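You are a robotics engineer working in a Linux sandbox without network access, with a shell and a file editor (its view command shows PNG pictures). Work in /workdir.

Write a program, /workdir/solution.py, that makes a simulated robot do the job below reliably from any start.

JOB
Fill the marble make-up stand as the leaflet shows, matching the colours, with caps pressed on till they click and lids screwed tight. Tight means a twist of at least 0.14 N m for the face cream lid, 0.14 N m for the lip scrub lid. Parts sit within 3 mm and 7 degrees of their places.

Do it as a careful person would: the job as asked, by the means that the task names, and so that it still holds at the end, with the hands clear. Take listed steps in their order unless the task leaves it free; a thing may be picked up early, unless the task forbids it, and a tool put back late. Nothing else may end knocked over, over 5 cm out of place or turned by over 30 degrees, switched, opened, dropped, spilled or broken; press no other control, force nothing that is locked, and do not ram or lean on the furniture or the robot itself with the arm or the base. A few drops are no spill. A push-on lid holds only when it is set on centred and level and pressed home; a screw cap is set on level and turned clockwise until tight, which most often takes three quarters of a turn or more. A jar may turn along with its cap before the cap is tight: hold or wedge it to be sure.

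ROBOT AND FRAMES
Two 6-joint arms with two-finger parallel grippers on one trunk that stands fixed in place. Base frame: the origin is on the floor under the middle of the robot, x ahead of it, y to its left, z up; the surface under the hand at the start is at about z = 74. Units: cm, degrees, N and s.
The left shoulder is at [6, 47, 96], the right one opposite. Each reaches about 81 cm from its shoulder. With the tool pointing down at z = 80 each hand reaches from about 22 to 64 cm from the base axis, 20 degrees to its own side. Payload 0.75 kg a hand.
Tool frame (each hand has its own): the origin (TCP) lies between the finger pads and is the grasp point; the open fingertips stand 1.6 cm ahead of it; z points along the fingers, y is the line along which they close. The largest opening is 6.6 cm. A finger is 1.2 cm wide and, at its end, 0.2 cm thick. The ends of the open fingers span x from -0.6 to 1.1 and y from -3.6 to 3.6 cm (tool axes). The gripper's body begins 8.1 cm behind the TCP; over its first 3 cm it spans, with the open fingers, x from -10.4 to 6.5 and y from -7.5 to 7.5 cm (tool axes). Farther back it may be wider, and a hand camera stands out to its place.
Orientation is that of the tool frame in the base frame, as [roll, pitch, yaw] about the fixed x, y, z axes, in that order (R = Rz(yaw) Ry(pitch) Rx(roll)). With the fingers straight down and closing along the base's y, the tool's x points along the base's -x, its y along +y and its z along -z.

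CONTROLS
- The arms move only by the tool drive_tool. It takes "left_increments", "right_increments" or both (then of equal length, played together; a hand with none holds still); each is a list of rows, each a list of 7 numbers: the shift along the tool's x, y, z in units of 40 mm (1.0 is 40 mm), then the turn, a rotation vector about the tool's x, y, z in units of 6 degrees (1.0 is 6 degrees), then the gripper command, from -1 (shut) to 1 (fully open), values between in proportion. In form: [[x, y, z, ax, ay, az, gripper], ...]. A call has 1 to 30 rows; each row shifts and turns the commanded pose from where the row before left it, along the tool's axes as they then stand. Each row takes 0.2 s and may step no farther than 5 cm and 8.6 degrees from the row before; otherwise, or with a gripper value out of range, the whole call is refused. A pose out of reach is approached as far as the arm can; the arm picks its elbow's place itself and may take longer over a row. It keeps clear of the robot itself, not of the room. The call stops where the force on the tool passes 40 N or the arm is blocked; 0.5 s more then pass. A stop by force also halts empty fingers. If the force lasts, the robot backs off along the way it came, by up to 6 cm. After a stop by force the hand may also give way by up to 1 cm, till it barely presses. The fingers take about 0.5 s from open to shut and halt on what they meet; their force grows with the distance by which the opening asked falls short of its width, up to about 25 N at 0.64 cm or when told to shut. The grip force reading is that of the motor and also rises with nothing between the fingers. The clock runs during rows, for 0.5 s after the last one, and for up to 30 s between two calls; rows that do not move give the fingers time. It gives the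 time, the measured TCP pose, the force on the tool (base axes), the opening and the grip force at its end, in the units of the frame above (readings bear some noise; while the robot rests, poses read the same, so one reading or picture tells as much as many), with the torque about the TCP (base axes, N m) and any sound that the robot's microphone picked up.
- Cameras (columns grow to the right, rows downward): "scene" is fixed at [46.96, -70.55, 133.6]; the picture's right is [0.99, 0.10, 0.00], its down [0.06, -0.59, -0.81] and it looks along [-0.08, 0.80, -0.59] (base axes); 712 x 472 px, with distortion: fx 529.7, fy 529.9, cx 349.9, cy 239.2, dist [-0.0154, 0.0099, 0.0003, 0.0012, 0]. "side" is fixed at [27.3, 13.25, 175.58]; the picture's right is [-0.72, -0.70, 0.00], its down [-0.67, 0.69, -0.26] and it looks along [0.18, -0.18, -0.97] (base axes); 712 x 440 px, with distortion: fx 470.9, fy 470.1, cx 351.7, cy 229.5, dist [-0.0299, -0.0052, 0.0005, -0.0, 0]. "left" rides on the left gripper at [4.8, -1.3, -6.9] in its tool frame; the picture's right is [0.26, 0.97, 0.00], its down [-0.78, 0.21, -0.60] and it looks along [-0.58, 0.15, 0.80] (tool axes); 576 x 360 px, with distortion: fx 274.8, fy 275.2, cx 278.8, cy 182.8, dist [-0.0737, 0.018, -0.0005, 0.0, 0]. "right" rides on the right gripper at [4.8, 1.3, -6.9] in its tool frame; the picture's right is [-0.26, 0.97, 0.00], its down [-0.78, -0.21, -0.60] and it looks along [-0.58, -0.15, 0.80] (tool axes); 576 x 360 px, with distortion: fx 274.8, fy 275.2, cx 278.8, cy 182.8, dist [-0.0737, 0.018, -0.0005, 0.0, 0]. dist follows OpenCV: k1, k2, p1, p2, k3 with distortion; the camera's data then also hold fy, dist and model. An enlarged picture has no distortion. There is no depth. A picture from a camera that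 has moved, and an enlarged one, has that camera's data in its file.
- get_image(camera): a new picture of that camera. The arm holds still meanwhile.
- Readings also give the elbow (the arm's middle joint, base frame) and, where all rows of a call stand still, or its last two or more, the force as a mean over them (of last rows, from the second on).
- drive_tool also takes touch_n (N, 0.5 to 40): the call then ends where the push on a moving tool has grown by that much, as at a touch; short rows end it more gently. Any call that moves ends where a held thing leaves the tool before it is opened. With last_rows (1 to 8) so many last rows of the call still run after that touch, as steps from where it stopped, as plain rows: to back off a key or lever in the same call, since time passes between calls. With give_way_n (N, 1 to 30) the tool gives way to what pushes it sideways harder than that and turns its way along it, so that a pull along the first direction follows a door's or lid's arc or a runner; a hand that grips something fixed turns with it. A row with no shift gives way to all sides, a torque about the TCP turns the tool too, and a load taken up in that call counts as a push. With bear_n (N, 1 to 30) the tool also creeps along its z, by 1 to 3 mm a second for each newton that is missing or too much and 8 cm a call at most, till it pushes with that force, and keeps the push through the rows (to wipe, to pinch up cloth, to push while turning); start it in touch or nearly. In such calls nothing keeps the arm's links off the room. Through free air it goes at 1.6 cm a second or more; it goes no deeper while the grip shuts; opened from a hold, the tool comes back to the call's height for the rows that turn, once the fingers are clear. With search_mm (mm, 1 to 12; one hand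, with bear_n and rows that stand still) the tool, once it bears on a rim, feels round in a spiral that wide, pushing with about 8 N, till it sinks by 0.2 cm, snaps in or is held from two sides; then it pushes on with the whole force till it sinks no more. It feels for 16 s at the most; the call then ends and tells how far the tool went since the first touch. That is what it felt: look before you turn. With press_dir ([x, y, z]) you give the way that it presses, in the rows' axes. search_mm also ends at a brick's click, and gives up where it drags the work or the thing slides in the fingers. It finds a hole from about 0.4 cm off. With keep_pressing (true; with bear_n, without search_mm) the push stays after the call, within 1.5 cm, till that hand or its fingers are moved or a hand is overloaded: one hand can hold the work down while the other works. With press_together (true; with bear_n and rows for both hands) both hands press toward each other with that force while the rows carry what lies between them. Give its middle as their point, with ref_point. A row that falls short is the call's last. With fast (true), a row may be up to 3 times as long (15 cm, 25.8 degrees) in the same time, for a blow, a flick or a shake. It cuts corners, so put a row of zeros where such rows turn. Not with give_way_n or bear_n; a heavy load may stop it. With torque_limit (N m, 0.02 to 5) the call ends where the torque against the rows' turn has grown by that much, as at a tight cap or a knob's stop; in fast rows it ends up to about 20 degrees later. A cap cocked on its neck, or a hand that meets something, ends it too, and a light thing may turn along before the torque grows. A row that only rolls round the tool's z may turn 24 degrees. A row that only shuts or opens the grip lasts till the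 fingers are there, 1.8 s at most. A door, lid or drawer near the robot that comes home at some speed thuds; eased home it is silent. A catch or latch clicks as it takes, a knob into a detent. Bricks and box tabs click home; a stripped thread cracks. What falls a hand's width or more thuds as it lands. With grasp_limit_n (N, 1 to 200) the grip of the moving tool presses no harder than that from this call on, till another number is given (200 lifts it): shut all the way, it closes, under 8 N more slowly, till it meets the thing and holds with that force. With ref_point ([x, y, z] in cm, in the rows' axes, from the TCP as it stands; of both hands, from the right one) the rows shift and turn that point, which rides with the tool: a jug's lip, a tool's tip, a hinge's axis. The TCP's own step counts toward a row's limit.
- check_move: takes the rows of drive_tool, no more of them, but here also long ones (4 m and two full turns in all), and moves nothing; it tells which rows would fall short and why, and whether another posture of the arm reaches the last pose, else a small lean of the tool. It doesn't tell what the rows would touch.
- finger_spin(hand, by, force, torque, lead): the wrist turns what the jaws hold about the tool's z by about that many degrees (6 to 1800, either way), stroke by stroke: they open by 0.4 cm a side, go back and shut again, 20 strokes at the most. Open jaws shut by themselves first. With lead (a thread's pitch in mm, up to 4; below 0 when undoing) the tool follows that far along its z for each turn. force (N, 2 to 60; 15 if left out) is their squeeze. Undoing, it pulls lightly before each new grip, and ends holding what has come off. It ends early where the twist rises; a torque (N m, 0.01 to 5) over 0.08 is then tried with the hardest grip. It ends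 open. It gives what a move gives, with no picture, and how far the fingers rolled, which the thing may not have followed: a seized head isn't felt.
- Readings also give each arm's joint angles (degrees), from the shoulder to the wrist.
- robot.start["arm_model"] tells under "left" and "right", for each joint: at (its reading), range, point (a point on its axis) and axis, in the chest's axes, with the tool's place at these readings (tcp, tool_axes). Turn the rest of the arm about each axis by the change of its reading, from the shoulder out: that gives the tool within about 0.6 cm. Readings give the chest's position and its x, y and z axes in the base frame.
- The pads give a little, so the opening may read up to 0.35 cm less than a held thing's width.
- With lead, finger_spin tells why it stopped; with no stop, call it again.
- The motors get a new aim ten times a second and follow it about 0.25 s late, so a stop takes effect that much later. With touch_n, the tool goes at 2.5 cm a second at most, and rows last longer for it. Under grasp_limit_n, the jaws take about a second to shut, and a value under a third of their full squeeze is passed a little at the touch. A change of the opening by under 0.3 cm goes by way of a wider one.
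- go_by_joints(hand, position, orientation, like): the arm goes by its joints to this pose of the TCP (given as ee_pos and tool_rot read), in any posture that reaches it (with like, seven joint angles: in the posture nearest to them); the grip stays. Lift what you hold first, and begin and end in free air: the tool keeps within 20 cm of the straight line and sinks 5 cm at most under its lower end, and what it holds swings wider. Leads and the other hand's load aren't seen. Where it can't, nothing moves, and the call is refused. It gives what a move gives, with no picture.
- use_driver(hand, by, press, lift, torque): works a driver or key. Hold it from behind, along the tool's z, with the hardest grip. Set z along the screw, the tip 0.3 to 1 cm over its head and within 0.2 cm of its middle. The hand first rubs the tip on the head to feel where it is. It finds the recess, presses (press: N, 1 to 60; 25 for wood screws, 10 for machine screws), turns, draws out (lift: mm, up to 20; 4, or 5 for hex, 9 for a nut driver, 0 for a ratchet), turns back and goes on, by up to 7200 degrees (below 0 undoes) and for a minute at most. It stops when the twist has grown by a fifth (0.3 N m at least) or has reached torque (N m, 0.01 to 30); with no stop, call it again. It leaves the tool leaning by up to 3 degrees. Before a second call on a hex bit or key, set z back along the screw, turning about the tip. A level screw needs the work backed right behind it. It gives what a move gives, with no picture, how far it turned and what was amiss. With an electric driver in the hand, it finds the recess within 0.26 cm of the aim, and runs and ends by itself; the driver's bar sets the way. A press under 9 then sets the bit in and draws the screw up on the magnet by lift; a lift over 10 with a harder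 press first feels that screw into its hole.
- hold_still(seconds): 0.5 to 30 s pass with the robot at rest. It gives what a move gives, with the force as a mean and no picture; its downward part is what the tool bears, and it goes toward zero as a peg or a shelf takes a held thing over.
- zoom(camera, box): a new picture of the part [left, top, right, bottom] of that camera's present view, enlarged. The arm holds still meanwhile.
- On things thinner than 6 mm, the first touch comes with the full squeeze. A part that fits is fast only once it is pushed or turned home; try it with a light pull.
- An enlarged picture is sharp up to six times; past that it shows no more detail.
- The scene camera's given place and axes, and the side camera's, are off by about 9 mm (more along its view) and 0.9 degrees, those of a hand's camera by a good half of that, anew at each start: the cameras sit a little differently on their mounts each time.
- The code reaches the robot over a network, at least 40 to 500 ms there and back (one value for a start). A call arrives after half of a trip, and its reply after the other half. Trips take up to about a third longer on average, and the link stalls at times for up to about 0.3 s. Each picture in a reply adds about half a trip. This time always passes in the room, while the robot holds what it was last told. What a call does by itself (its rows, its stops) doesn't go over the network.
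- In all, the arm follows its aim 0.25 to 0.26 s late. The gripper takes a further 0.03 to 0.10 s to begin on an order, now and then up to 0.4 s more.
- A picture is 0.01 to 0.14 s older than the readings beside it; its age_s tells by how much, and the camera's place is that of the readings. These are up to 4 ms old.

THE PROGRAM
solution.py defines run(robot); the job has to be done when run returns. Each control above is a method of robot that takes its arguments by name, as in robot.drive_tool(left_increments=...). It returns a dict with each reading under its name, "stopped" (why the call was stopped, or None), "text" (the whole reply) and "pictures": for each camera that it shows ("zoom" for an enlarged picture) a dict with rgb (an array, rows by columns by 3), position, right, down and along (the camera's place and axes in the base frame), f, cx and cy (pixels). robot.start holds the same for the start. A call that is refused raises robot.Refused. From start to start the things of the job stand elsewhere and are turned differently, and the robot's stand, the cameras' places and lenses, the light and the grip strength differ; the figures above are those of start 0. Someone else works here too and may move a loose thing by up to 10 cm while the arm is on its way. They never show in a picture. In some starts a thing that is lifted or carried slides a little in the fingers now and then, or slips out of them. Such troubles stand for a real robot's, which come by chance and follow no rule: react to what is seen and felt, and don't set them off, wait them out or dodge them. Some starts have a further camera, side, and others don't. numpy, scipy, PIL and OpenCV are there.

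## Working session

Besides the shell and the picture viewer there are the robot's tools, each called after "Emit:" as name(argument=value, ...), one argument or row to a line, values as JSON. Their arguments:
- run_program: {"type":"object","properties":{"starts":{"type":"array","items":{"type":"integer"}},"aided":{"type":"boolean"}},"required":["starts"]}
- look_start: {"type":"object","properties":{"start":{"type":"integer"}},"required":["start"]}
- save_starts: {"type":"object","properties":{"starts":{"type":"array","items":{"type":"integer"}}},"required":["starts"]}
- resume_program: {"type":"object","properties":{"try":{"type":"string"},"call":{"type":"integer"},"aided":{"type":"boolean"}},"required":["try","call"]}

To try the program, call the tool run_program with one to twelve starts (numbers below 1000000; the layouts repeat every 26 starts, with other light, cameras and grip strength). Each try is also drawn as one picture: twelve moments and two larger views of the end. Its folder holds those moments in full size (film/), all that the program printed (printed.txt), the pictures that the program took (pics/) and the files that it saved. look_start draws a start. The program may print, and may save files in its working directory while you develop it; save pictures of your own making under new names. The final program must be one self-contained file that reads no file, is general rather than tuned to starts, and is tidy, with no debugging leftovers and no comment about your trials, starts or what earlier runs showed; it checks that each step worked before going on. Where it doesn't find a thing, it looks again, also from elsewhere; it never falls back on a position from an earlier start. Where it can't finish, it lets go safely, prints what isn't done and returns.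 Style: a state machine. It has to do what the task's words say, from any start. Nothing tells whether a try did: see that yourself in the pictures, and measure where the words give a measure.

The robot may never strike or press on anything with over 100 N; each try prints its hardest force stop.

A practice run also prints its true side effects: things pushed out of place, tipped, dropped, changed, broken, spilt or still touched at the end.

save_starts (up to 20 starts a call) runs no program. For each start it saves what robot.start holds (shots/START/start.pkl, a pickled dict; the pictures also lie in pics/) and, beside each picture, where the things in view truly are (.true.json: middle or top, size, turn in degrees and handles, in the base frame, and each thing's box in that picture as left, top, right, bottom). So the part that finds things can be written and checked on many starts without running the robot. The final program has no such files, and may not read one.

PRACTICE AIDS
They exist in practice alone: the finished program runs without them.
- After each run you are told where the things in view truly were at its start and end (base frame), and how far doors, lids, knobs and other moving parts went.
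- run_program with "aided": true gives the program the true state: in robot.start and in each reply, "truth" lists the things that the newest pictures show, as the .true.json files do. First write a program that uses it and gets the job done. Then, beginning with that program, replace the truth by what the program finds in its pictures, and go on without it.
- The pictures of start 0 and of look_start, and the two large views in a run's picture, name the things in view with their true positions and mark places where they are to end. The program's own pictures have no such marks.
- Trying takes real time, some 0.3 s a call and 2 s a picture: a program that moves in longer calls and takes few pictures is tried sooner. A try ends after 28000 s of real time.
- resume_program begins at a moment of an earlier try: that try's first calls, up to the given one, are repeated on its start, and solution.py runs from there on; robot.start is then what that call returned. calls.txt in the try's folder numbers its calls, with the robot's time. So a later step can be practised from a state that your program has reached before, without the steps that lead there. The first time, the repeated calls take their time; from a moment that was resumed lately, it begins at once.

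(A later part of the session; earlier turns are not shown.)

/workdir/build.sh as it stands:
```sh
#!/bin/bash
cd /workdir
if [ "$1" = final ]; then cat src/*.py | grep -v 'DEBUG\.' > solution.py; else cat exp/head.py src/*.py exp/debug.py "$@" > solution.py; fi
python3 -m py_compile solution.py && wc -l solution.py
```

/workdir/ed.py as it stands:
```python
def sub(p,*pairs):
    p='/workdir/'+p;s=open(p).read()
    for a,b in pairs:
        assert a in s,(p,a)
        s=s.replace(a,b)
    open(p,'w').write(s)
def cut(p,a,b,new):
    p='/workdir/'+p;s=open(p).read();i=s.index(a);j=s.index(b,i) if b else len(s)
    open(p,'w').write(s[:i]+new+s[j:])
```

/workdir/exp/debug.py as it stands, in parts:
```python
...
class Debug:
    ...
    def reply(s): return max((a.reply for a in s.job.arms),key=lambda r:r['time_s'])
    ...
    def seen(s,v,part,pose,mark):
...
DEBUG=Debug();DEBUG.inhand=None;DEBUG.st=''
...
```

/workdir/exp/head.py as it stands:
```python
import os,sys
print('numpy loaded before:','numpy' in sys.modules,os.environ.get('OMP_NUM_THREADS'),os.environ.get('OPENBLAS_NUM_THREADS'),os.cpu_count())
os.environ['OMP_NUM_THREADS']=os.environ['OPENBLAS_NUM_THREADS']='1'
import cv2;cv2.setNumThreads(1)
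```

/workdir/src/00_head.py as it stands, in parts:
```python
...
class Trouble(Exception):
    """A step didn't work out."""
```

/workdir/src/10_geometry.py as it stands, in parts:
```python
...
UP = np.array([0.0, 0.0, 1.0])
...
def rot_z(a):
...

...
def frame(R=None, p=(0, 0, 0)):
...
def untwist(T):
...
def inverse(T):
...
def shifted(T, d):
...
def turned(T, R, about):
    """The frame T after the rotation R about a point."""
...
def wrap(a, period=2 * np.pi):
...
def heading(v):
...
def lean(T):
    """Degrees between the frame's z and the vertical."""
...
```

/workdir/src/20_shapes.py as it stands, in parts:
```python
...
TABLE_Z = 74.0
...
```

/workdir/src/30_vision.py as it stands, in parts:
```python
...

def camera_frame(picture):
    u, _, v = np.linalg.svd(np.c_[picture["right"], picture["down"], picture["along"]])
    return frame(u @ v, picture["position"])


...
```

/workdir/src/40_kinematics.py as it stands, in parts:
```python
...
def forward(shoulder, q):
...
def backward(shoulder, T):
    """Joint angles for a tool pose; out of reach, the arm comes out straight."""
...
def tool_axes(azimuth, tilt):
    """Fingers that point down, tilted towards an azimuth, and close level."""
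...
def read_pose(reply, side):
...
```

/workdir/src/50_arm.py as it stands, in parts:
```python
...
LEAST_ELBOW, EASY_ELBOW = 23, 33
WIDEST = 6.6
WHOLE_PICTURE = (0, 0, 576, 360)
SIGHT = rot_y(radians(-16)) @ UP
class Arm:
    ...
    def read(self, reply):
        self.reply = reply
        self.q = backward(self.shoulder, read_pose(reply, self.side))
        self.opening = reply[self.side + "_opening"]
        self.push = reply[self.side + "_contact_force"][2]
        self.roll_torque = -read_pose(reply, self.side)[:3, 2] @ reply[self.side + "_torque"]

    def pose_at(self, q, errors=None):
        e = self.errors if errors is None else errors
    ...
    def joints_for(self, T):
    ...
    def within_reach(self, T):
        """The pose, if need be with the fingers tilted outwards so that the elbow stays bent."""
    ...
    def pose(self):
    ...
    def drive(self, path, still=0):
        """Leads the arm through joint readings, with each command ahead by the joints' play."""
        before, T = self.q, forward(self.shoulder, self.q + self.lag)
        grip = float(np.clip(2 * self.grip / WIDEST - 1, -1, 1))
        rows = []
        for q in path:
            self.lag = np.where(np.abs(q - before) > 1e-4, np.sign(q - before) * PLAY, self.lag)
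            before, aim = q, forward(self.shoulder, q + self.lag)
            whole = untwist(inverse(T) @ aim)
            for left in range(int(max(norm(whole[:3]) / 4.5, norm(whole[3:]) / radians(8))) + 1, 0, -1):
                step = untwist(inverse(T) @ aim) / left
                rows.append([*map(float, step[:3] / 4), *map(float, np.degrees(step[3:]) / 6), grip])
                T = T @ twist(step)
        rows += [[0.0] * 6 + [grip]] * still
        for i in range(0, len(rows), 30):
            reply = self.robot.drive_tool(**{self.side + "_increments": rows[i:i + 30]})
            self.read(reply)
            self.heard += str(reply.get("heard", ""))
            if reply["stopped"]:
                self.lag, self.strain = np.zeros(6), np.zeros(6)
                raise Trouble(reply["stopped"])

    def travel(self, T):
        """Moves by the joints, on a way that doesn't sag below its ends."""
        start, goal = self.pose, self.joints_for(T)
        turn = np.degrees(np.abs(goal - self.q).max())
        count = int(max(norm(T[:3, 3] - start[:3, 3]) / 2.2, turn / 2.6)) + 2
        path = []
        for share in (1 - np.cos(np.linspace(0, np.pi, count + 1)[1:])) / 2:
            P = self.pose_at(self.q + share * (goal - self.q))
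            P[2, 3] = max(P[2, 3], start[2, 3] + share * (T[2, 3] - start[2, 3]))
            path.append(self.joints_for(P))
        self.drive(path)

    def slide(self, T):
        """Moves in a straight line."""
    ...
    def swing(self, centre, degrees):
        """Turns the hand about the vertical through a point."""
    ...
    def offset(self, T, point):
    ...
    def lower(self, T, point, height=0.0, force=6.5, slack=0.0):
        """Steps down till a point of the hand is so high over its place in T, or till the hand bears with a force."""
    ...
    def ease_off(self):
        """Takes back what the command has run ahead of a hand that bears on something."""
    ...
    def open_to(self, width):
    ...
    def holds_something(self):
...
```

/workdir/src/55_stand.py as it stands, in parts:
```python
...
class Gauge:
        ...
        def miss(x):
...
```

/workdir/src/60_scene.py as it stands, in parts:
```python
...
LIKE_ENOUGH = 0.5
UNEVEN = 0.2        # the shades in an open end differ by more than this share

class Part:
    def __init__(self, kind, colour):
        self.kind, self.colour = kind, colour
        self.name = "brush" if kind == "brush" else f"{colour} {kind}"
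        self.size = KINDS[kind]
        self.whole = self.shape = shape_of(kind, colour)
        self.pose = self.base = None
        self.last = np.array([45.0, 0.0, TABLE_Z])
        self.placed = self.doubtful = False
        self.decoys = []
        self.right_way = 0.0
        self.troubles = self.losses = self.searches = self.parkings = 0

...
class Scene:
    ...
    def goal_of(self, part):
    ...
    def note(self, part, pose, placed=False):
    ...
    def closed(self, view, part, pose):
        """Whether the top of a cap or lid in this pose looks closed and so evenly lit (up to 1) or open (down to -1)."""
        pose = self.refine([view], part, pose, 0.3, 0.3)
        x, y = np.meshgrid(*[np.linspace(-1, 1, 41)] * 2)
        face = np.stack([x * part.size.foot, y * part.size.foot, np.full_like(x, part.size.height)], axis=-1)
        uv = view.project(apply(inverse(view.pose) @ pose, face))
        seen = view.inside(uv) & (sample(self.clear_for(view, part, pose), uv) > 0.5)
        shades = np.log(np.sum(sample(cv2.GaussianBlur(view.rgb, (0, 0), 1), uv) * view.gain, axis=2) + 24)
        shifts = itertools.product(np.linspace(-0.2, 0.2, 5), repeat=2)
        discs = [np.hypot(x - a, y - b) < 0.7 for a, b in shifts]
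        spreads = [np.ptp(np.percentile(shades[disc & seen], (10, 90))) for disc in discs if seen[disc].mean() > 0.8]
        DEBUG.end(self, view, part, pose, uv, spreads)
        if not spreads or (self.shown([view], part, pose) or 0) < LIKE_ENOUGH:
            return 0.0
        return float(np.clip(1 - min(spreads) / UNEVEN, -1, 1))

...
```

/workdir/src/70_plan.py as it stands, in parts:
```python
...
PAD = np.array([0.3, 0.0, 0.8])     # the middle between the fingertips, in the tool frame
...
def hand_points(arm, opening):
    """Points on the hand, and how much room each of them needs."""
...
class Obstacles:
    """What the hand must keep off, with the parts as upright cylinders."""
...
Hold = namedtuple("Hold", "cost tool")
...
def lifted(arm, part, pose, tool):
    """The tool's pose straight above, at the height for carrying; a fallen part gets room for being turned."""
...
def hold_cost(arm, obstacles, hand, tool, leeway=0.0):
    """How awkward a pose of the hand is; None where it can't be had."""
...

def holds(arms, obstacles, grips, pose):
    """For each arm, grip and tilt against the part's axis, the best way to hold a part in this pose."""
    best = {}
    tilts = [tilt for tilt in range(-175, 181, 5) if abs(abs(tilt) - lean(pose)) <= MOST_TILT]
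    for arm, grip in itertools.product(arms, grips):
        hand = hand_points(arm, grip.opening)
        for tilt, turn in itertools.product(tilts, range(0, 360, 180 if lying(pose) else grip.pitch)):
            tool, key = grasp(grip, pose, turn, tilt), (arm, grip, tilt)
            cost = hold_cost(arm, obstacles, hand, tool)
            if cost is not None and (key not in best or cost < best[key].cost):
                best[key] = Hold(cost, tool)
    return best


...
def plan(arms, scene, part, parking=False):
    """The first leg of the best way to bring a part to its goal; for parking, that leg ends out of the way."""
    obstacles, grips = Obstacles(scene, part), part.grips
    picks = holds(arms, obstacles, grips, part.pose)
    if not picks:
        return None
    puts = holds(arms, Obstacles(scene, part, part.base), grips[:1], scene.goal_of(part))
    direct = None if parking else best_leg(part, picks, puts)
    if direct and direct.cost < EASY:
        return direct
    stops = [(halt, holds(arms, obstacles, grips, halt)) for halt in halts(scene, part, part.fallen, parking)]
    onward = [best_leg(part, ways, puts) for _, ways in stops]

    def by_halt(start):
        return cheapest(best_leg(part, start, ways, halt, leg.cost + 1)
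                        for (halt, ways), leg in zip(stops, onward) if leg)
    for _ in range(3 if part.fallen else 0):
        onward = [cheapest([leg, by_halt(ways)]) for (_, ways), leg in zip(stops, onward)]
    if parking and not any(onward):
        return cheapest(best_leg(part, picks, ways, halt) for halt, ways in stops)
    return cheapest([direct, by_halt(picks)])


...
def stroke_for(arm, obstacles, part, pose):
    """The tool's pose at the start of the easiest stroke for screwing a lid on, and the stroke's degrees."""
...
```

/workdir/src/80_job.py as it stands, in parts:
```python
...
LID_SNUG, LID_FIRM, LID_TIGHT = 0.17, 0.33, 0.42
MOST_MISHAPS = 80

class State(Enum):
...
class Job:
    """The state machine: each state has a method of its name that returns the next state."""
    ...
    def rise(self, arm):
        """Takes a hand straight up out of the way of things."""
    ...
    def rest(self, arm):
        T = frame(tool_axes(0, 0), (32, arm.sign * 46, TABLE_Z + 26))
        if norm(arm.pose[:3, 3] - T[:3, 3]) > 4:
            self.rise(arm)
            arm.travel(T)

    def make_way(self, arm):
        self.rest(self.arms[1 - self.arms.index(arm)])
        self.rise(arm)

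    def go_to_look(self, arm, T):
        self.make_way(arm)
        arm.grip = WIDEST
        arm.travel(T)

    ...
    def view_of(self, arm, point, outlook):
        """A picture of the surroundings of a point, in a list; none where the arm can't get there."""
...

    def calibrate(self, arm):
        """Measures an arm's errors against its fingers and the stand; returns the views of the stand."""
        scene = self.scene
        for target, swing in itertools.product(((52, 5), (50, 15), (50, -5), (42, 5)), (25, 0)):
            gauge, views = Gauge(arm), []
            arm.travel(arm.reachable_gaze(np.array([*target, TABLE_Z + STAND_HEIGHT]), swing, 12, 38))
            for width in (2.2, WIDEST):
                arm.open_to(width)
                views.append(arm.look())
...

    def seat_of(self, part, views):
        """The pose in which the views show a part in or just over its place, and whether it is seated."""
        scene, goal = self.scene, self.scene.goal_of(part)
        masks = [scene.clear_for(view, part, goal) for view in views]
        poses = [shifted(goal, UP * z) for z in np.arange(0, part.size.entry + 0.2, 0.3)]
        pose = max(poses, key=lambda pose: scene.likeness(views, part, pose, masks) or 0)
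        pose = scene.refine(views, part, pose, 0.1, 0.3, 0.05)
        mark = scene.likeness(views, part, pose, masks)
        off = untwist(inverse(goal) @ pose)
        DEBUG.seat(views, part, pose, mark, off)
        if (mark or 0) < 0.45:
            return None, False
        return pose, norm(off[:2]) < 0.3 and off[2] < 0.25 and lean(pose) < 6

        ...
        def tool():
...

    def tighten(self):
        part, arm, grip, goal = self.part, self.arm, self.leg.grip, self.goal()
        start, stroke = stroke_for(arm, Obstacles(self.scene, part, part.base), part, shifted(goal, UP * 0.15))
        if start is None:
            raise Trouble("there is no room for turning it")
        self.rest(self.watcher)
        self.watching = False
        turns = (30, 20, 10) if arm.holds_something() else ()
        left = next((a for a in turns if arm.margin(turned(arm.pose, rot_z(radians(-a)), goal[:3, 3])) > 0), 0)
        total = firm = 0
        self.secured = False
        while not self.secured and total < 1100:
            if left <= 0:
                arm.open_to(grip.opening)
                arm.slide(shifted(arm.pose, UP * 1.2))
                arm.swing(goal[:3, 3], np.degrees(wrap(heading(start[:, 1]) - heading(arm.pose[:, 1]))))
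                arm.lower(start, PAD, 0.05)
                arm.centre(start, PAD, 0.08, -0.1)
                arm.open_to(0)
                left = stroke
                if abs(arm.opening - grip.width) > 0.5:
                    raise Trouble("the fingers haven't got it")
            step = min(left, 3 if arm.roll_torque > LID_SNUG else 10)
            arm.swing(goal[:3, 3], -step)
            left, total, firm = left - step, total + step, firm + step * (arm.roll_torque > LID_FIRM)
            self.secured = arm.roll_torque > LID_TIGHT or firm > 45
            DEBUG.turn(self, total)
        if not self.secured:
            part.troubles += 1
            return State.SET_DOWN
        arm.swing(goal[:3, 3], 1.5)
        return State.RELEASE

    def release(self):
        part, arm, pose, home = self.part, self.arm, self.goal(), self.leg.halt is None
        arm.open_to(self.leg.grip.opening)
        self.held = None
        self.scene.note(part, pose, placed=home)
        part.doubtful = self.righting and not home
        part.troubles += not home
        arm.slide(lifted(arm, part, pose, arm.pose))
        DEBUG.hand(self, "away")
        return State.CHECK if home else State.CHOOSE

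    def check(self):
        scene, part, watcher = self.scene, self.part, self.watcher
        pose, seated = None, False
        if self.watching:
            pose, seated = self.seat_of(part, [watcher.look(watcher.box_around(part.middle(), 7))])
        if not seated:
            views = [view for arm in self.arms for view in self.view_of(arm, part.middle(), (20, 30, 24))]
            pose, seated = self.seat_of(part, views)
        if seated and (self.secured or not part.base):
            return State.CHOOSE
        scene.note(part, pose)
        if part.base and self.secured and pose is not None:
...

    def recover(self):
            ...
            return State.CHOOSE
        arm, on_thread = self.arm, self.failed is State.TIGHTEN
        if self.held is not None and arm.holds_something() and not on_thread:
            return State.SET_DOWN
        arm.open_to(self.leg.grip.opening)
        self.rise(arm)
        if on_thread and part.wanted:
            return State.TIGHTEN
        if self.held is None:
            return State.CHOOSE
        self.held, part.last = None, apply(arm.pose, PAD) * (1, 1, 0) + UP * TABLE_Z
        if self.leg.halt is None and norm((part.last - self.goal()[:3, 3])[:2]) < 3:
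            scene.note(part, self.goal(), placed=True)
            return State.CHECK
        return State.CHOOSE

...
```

View /workdir/pics/ends.png

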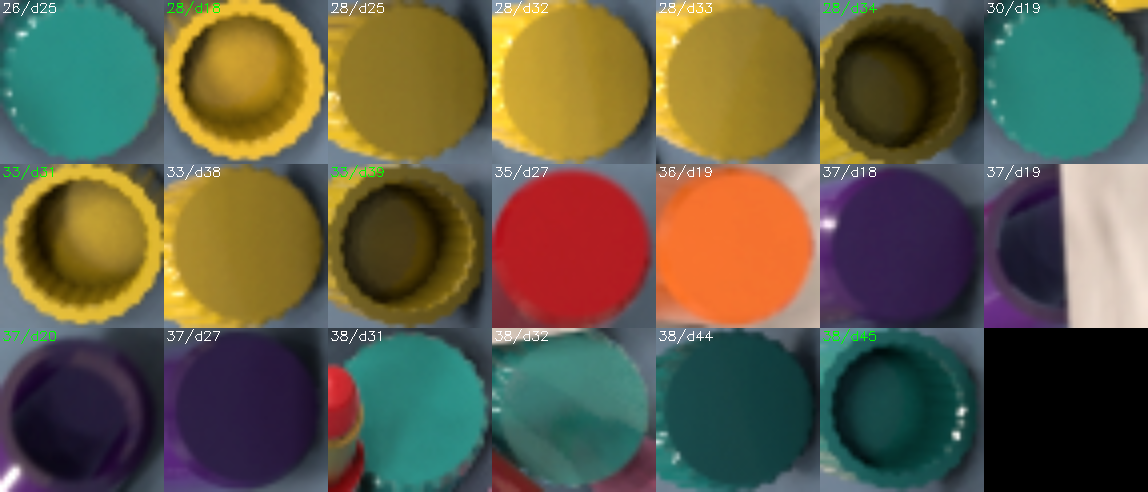

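```bash
cd /workdir && cp -r src old/src_v3 && cat > p60.py <<'E'
from ed import *
sub('src/60_scene.py',
("UNEVEN = 0.2        # the shades in an open end differ by more than this share",
 "UNEVEN = 0.13       # the shades in an open end differ by more than this share"),
("""        spreads = [np.ptp(np.percentile(shades[disc & seen], (10, 90))) for disc in discs if seen[disc].mean() > 0.8]
""","""        spreads = [unevenness(x[disc & seen], y[disc & seen], shades[disc & seen])
                   for disc in discs if seen[disc].mean() > 0.8]
"""),
("np.clip(1 - min(spreads) / UNEVEN, -1, 1)","np.clip((UNEVEN - min(spreads)) / 0.1, -1, 1)"),
('''"""Whether the top of a cap or lid in this pose looks closed and so evenly lit (up to 1) or open (down to -1)."""''',
 '''"""Whether the top of a cap or lid in this pose looks closed (up to 1) or open (down to -1)."""'''))
sub('src/30_vision.py',
("def camera_frame(picture):",'''def unevenness(x, y, shades):
    """How widely shades spread about a smooth slope."""
    slope = np.c_[np.ones(len(x)), x, y]
    rest = shades - slope @ np.linalg.lstsq(slope, shades, rcond=None)[0]
    return np.ptp(np.percentile(rest, (10, 90)))


def camera_frame(picture):'''))
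sub('src/50_arm.py',
("""        self.roll_torque = -read_pose(reply, self.side)[:3, 2] @ reply[self.side + "_torque"]
""","""        self.roll_torque = -read_pose(reply, self.side)[:3, 2] @ reply[self.side + "_torque"]
        self.wrist_flipped = reply[self.side + "_joint angles"][5] < 0
"""),
("""                raise Trouble(reply["stopped"])
""","""                raise Trouble(reply["stopped"])
        if path and np.abs(self.q - path[-1]).max() > ASTRAY:
            self.lag, self.strain = np.zeros(6), np.zeros(6)
            raise Trouble("the arm doesn't get there")

    def unflip(self, T):
        \"\"\"Goes to a pose in the usual posture, with the wrist bent the usual way.\"\"\"
        q = self.joints_for(T)
        T, (yaw, shoulder, elbow, forearm, pitch, roll) = forward(self.shoulder, q), np.degrees(q).tolist()
        turn = Rotation.from_matrix(T[:3, :3]).as_euler("xyz", degrees=True)
        like = [-self.sign * yaw, shoulder, 0.0, elbow, -self.sign * forearm, pitch, -self.sign * roll]
        self.read(self.robot.go_by_joints(hand=self.side, position=T[:3, 3].tolist(), orientation=turn.tolist(), like=like))
        self.lag = np.zeros(6)
"""),
("WIDEST = 6.6\n","ASTRAY = radians(12)\nWIDEST = 6.6\n"))
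sub('src/80_job.py',
("""        T = frame(tool_axes(0, 0), (32, arm.sign * 46, TABLE_Z + 26))
        if norm""","""        T = frame(tool_axes(0, 0), (32, arm.sign * 46, TABLE_Z + 26))
        if arm.wrist_flipped:
            arm.slide(arm.within_reach(shifted(arm.pose, UP * max(0, TABLE_Z + 26 - arm.pose[2, 3]))))
            arm.unflip(T)
        if norm"""),
("""        self.rest(self.arms[1 - self.arms.index(arm)])
        self.rise(arm)
""","""        self.rest(self.arms[1 - self.arms.index(arm)])
        if arm.wrist_flipped:
            self.rest(arm)
        self.rise(arm)
"""),
("""    def seat_of(self, part, views):""",'''    def regrip(self, start, centre):
        """Lets go of a lid on its thread and takes it anew in the pose start."""
        part, arm, grip = self.part, self.arm, self.leg.grip
        arm.open_to(grip.opening)
        turn = wrap(heading(start[:, 1]) - heading(arm.pose[:, 1]))
        swung = turned(arm.pose, rot_z(turn), centre)
        if abs(turn) < radians(75) and norm(untwist(inverse(swung) @ start)[3:]) < radians(8):
            arm.slide(shifted(arm.pose, UP * 1.2))
            arm.swing(centre, np.degrees(turn))
        else:
            arm.slide(lifted(arm, part, self.goal(), arm.pose))
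            arm.travel(lifted(arm, part, self.goal(), start))
            arm.slide(shifted(start, UP * 2.5))
        if not arm.lower(start, PAD, 0.05) and arm.offset(start, PAD)[2] > 0.45:
            raise Trouble("the fingers meet something")
        arm.ease_off()
        arm.centre(start, PAD, 0.08, -0.1)
        arm.open_to(0)
        if abs(arm.opening - grip.width) > 0.5:
            raise Trouble("the fingers haven't got it")

    def seat_of(self, part, views):'''))
cut('src/80_job.py',"    def tighten(self):","    def release(self):",'''    def tighten(self):
        part, arm, goal = self.part, self.arm, self.goal()
        obstacles, centre = Obstacles(self.scene, part, part.base), goal[:3, 3]
        start, stroke = stroke_for(arm, obstacles, part, shifted(goal, UP * 0.15))
        if start is None:
            raise Trouble("there is no room for turning it")
        self.rest(self.watcher)
        self.watching = self.secured = False
        left = free_turn(arm, obstacles, self.leg.grip, centre) if arm.holds_something() else 0
        total = firm = 0
        while not self.secured and total < 1100:
            if left <= 0:
                self.regrip(start, centre)
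                left = stroke
            step = min(left, 3 if arm.roll_torque > LID_SNUG else 10)
            arm.swing(centre, -step)
            left, total, firm = left - step, total + step, firm + step * (arm.roll_torque > LID_FIRM)
            self.secured = total > FIRST_TURN and (arm.roll_torque > LID_TIGHT or firm > 45)
            DEBUG.turn(self, total)
        if not self.secured:
            part.troubles += 1
            return State.SET_DOWN
        arm.swing(centre, 1.5)
        return State.RELEASE

''')
E
python3 p60.py; sed -n '/def stroke_for/,$p' src/70_plan.py; grep -h "turn " runs/01[0-7]_start*/printed.txt | head -60
```

```text
def stroke_for(arm, obstacles, part, pose):
    """The tool's pose at the start of the easiest stroke for screwing a lid on, and the stroke's degrees."""
    grip = part.size.grips[0]
    hand = hand_points(arm, grip.opening)
    upright = frame(p=pose[:3, 3])
    best = (np.inf, None, 0)
    for tilt in range(0, MOST_TILT, 5):
        tools = [grasp(grip, upright, turn, tilt) for turn in range(0, 360, 10)]
        costs = [hold_cost(arm, obstacles, hand, tool) for tool in tools]
        for start, steps in itertools.product(range(36), (3, 6)):
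            arc = [costs[start - k] for k in range(steps + 1)]
            if None not in arc and max(arc) + 6 / steps < best[0]:
                best = (max(arc) + 6 / steps, tools[start], 10 * steps)
    return best[1:]
    turn 120 tw 0.14 (78.9, 139.0, 0) 
    turn 240 tw 0.07 (78.8, 21.0, 0) 
    turn 360 tw 0.05 (78.7, -97.0, 0) 
    turn 440 tw 0.17 (78.6, -176.0, 0) 
    turn 443 tw 0.21 (78.6, -178.0, 1) 
    turn 446 tw 0.20 (78.6, 178.0, 0) 
    turn 449 tw 0.26 (78.6, 176.0, 0) 
    turn 450 tw 0.27 (78.6, 175.0, 1) 
    turn 460 tw 0.30 (78.6, 167.0, 0) 
    turn 463 tw 0.30 (78.6, 164.0, 0) 
    turn 466 tw 0.84 (78.6, 164.0, 0) 
    turn 120 tw -0.00 (78.9, 142.0, 1) 
    turn 240 tw 0.04 (78.8, 24.0, 0) 
    turn 360 tw 0.05 (78.7, -95.0, 0) 
    turn 400 tw 0.17 (78.7, -135.0, 0) 
    turn 460 tw 0.27 (78.6, 168.0, 1) 
    turn 463 tw 0.77 (78.6, 167.0, 1) 
    turn 120 tw 0.06 (78.9, 178.0, 0) 
    turn 240 tw 0.10 (78.8, 59.0, 0) 
    turn 360 tw 0.06 (78.7, -60.0, 0) 
    turn 440 tw 0.19 (78.6, -139.0, 0) 
    turn 443 tw 0.24 (78.6, -142.0, 0) 
    turn 446 tw 0.31 (78.7, -144.0, 0) 
    turn 449 tw 0.28 (78.7, -146.0, 0) 
    turn 450 tw 0.24 (78.7, -148.0, 0) 
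    turn 460 tw 0.38 (78.6, -154.0, 1) 
    turn 463 tw 0.84 (78.6, -155.0, 1) 
    turn 40 tw 0.18 (79.0, -72.0, 0) 
    turn 120 tw 0.09 (79.0, -151.0, 1) 
    turn 170 tw 0.23 (78.9, 160.0, 0) 
    turn 240 tw 0.08 (78.8, 90.0, 0) 
    turn 360 tw 0.12 (78.7, -30.0, 0) 
    turn 440 tw 0.25 (78.7, -108.0, 1) 
    turn 443 tw 0.20 (78.8, -111.0, 1) 
    turn 446 tw 0.28 (78.8, -115.0, 1) 
    turn 449 tw 0.23 (78.8, -117.0, 1) 
    turn 450 tw 0.29 (78.8, -118.0, 1) 
    turn 460 tw 0.62 (78.6, -125.0, 0) 
    turn 70 tw 0.18 (79.0, -174.0, 1) 
    turn 120 tw 0.10 (78.9, 137.0, 0) 
    turn 240 tw 0.15 (78.8, 17.0, 0) 
    turn 360 tw 0.12 (78.7, -103.0, 0) 
    turn 440 tw 0.19 (78.6, 178.0, 1) 
    turn 443 tw 0.30 (78.6, 175.0, 1) 
    turn 446 tw 0.24 (78.6, 172.0, 1) 
    turn 449 tw 0.25 (78.6, 169.0, 1) 
    turn 450 tw 0.32 (78.6, 168.0, 1) 
    turn 460 tw 0.62 (78.6, 162.0, 0) 
    turn 120 tw 0.07 (78.9, -128.0, 1) 
    turn 240 tw 0.05 (78.8, 111.0, 1) 
    turn 360 tw 0.05 (78.7, -12.0, 2) 
    turn 440 tw 0.23 (78.7, -91.0, 1) 
    turn 443 tw 0.27 (78.6, -94.0, 1) 
    turn 446 tw 0.27 (78.6, -97.0, 1) 
    turn 449 tw 0.34 (78.6, -100.0, 1) 
    turn 450 tw 0.61 (78.6, -100.0, 1) 
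    turn 120 tw 0.11 (78.9, 143.0, 0) 
    turn 240 tw 0.10 (78.8, 25.0, 0) 
    turn 360 tw 0.11 (78.7, -94.0, 0) 
    turn 443 tw 0.19 (78.6, -177.0, 0) 
```

```bash
cd /workdir && cat > p61.py <<'E'
from ed import *
cut('src/80_job.py',"        total = firm = 0\n","    def release(self):",'''        total = firm = wary = 0
        while not self.secured and total < 1100:
            if left <= 0:
                self.regrip(start, centre)
                left = stroke
            step = min(left, 3 if arm.roll_torque > LID_SNUG or total < wary else 10)
            arm.swing(centre, -step)
            left, total, firm = left - step, total + step, firm + step * (arm.roll_torque > LID_FIRM)
            DEBUG.turn(self, total)
            if arm.roll_torque > LID_TIGHT or firm > 45:
                # A lid that feels tight too soon has to feel so again in a new grip.
                self.secured = total > USUAL_TURN or total <= wary
                left, firm, wary = 0, 0, total + 15
                arm.swing(centre, 1.5)
        if self.secured:
            return State.RELEASE
        part.troubles += 1
        return State.SET_DOWN

''')
sub('src/80_job.py',
("MOST_MISHAPS = 80","USUAL_TURN = 270\nMOST_MISHAPS = 80"),
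("""        swung = turned(arm.pose, rot_z(turn), centre)
        if abs(turn) < radians(75) and norm(untwist(inverse(swung) @ start)[3:]) < radians(8):
""","""        miss = untwist(inverse(turned(arm.pose, rot_z(turn), centre)) @ start)
        if abs(turn) < radians(75) and norm(miss[:3]) < 1.2 and norm(miss[3:]) < radians(8):
"""),
("""            arm.slide(lifted(arm, part, self.goal(), arm.pose))
            arm.travel(lifted(arm, part, self.goal(), start))
""","""            self.make_way(arm)
            arm.travel(lifted(arm, part, self.goal(), start))
"""),
("""            views = [view for arm in self.arms for view in self.view_of(arm, part.middle(), (20, 30, 24))]
            pose, seated = self.seat_of(part, views)
""","""            pose, seated = self.seat_of(part, self.side_views(part))
"""),
("""    def calibrate(self, arm):""","""    def side_views(self, part):
        middle = part.middle(self.scene.goal_of(part))
        return [view for arm in self.arms for view in self.view_of(arm, middle, (20, 30, 24))]

    def calibrate(self, arm):"""),
("""        arm, on_thread = self.arm, self.failed is State.TIGHTEN
""","""        arm, on_thread = self.arm, self.failed is State.TIGHTEN
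        part.shunned.append((arm, self.leg.pick if self.failed is State.PICK else self.leg.put))
"""),
("""        if on_thread and part.wanted:
            return State.TIGHTEN
        if self.held is None:
""","""        if on_thread and part.wanted:
            views, self.held = self.side_views(part), None
            pose, _ = self.seat_of(part, views)
            if pose is not None and lean(pose) < 6:
                return State.TIGHTEN
            if not self.seat_of(part.base, views)[1]:
                scene.note(part.base, None)
        if self.held is None:
"""))
sub('src/70_plan.py',
('''def holds(arms, obstacles, grips, pose):
    """For each arm, grip and tilt against the part's axis, the best way to hold a part in this pose."""
''','''def holds(arms, obstacles, grips, pose, shunned=()):
    """For each arm, grip and tilt against the part's axis, the best way to hold a part in this pose.

    Ways like the shunned ones, which have failed before, count as more awkward."""
'''),
("""            if cost is not None and (key not in best or cost < best[key].cost):
                best[key] = Hold(cost, tool)
""","""            if cost is not None:
                cost += sum(other is arm and np.sum(T[:3, :3] * tool[:3, :3]) > 2.8 for other, T in shunned)
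                best[key] = min(best.get(key, Hold(np.inf, None)), Hold(cost, tool), key=lambda hold: hold.cost)
"""),
("    picks = holds(arms, obstacles, grips, part.pose)\n","    picks = holds(arms, obstacles, grips, part.pose, part.shunned)\n"),
("grips[:1], scene.goal_of(part))","grips[:1], scene.goal_of(part), part.shunned)"),
("def stroke_for(",'''def free_turn(arm, obstacles, grip, centre):
    """By how many degrees the hand can turn a lid clockwise from where it is."""
    hand = hand_points(arm, grip.opening)
    for degrees in (10, 20, 30):
        if hold_cost(arm, obstacles, hand, turned(arm.pose, rot_z(radians(-degrees)), centre), leeway=0.4) is None:
            return degrees - 10
    return 30


def stroke_for('''))
sub('src/60_scene.py',("        self.decoys = []\n","        self.decoys, self.shunned = [], []\n"))
E
python3 p61.py && cat > exp/e22.py <<'E'

_measure=Job.measure
def test_flip(job):
    a=job.arms[0];b=job.arms[1]
    for arm in job.arms:
        job.rest(arm)
        s=arm.sign
        T=frame(tool_axes(radians(90*s),radians(10)),(45,s*30,100))
        q=np.degrees(backward(arm.shoulder,T));print('usual',q)
        w=lambda x:(x+180)%360-180
        like=[-s*q[0],q[1],0,q[2],-s*w(q[3]+180),-q[4],-s*w(q[5]+180)]
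        arm.travel(T);print('read',arm.reply[arm.side+'_joint angles'],np.degrees(arm.q))
        T=frame(tool_axes(radians(-70*s),radians(45)),(45,s*30,100))
        q=np.degrees(backward(arm.shoulder,T));print('usual',q)
        arm.travel(T);print('read',arm.reply[arm.side+'_joint angles'],np.degrees(arm.q))
        like=[-s*q[0],q[1],0,q[2],-s*w(q[3]+180),-q[4],-s*w(q[5]+180)]
        try:
            r=arm.robot.go_by_joints(hand=arm.side,position=T[:3,3].tolist(),orientation=Rotation.from_matrix(T[:3,:3]).as_euler('xyz',degrees=True).tolist(),like=[float(x) for x in like])
            arm.read(r);print(r['text'][:200],arm.reply[arm.side+'_joint angles'],arm.wrist_flipped)
        except arm.robot.Refused as e: print('refused',e)
        job.rest(arm);print('after',arm.reply[arm.side+'_joint angles'],arm.wrist_flipped,arm.pose[:3,3],arm.reply['time_s'])
    return None
Job.measure=test_flip
E
./build.sh exp/e22.py
```

```text
2306 solution.py
```

Emit:
run_program(
  starts=[26],
  aided=true,
)

```text
start 26: the program ran to its end; ended at 88 s after 18 calls; force stops 0; side effects: none; picture: runs/019_start26/film.png
truly, at the start (base frame, cm): marble make-up stand middle [52.9, 5.9, 75.5], turned -91.0 degrees; red lipstick middle [51.1, 24.5, 77.2], turned -82.0 degrees; orange lipstick middle [45.9, 38.1, 77.2], turned -74.0 degrees; pink lipstick middle [46.2, 25.4, 77.2], turned -76.0 degrees; purple lipstick middle [51.9, 34.8, 77.2], turned -117.0 degrees; brown lipstick middle [38.4, 29.7, 77.2], turned -88.0 degrees; face cream pot middle [67.5, -19.4, 75.8], turned -56.0 degrees; lip scrub pot middle [60.6, 29.3, 75.8], turned -83.0 degrees; powder brush middle [59.7, -17.6, 78.1], turned -110.0 degrees; red lipstick cap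 middle [61.2, -24.9, 75.9], turned -61.0 degrees; orange lipstick cap middle [42.8, -17.0, 75.9], turned -65.0 degrees; pink lipstick cap middle [43.9, -26.6, 75.9], turned -105.0 degrees; purple lipstick cap middle [37.2, -16.3, 75.9], turned -104.0 degrees; brown lipstick cap middle [49.4, -10.9, 75.9], turned -71.0 degrees; face cream lid middle [57.4, 36.7, 74.7], turned -109.0 degrees; lip scrub lid middle [55.1, -27.8, 74.7], turned -83.0 degrees
truly, at the end (base frame, cm): marble make-up stand middle [52.9, 5.9, 75.5], turned -91.0 degrees; red lipstick middle [51.1, 24.5, 77.2], turned -82.0 degrees; orange lipstick middle [45.9, 38.1, 77.2], turned -74.0 degrees; pink lipstick middle [46.2, 25.4, 77.2], turned -76.0 degrees; purple lipstick middle [51.9, 34.8, 77.2], turned -117.0 degrees; brown lipstick middle [38.4, 29.7, 77.2], turned -88.0 degrees; face cream pot middle [67.5, -19.4, 75.8], turned -56.0 degrees; lip scrub pot middle [60.6, 29.3, 75.8], turned -83.0 degrees; powder brush middle [59.7, -17.6, 78.1], turned -110.0 degrees; red lipstick cap middle [61.2, -24.9, 75.9], turned -61.0 degrees; orange lipstick cap middle [42.8, -17.0, 75.9], turned -65.0 degrees; pink lipstick cap middle [43.9, -26.6, 75.9], turned -105.0 degrees; purple lipstick cap middle [37.2, -16.3, 75.9], turned -104.0 degrees; brown lipstick cap middle [49.4, -10.9, 75.9], turned -71.0 degrees; face cream lid middle [57.4, 36.7, 74.7], turned -109.0 degrees; lip scrub lid middle [55.1, -27.8, 74.7], turned -83.0 degrees
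```

```bash
cd /workdir && cut -c1-260 runs/019_start26/printed.txt | head -30
```

```text
numpy loaded before: True 1 1 2
usual [ -27.7   16.5   80.     8.8   88.2 -118.3]
read [27.3, 16.9, 0.0, 80.7, -8.5, 88.1, 117.7] [ -27.3   17.    80.7    8.5   88.1 -117.8]
usual [ -6.2   1.6 111.4 -50.2  55.7  89.2]
read [6.4, 1.1, 0.0, 111.1, 50.3, 55.6, -88.7] [ -6.4   1.1 111.2 -50.4  55.6  88.9]
time_s: 40.4
left_ee_pos: [44.76, 29.8, 99.54]
left_tool_rot: [-179.3, 44.6, 109.7]
left_contact_force: [-3.9, -0.7, 1.5]
left_torque: [-0.03, -0.08, 0.03]
left_opening: 6.6
left_grip_force: 0.2
left_ [6.5, 2.0, 0.0, 111.6, -130.1, -56.0, 90.6] True
after [2.7, -17.4, 0.0, 120.8, -0.3, 77.4, 2.7] False [31.6 45.9 99.5] 45.2
usual [ 27.7  16.5  80.   -8.8  88.2 118.3]
read [27.6, 17.0, 0.0, 81.2, -8.8, 87.7, 117.5] [ 27.6  17.   81.1  -8.8  87.7 117.6]
usual [  6.2   1.6 111.4  50.2  55.7 -89.2]
read [6.4, 1.0, 0.0, 111.2, 50.1, 55.5, -88.6] [  6.4   1.  111.3  50.3  55.4 -88.7]
time_s: 82.8
left_ee_pos: [31.8, 45.93, 99.61]
left_tool_rot: [179.8, -0.6, -179.8]
left_contact_force: [-1.5, 0.0, 0.1]
left_torque: [0.0, -0.02, 0.06]
left_opening: 6.6
left_grip_force: 0.0
left_joi [6.6, 1.8, 0.0, 111.6, -130.1, -55.7, 90.7] True
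after [2.5, -16.5, 0.0, 119.8, -0.1, 77.5, 2.2] False [ 32.1 -45.9  99.6] 87.7
Not done: red lipstick, orange lipstick, pink lipstick, purple lipstick, brown lipstick, red cap, orange cap, pink cap, purple cap, brown cap, teal pot, yellow pot, teal lid, yellow lid, brush
                                                                                                                                                                                                                                                                    
```

```bash
cd /workdir && ./build.sh
```

```text
2283 solution.py
```

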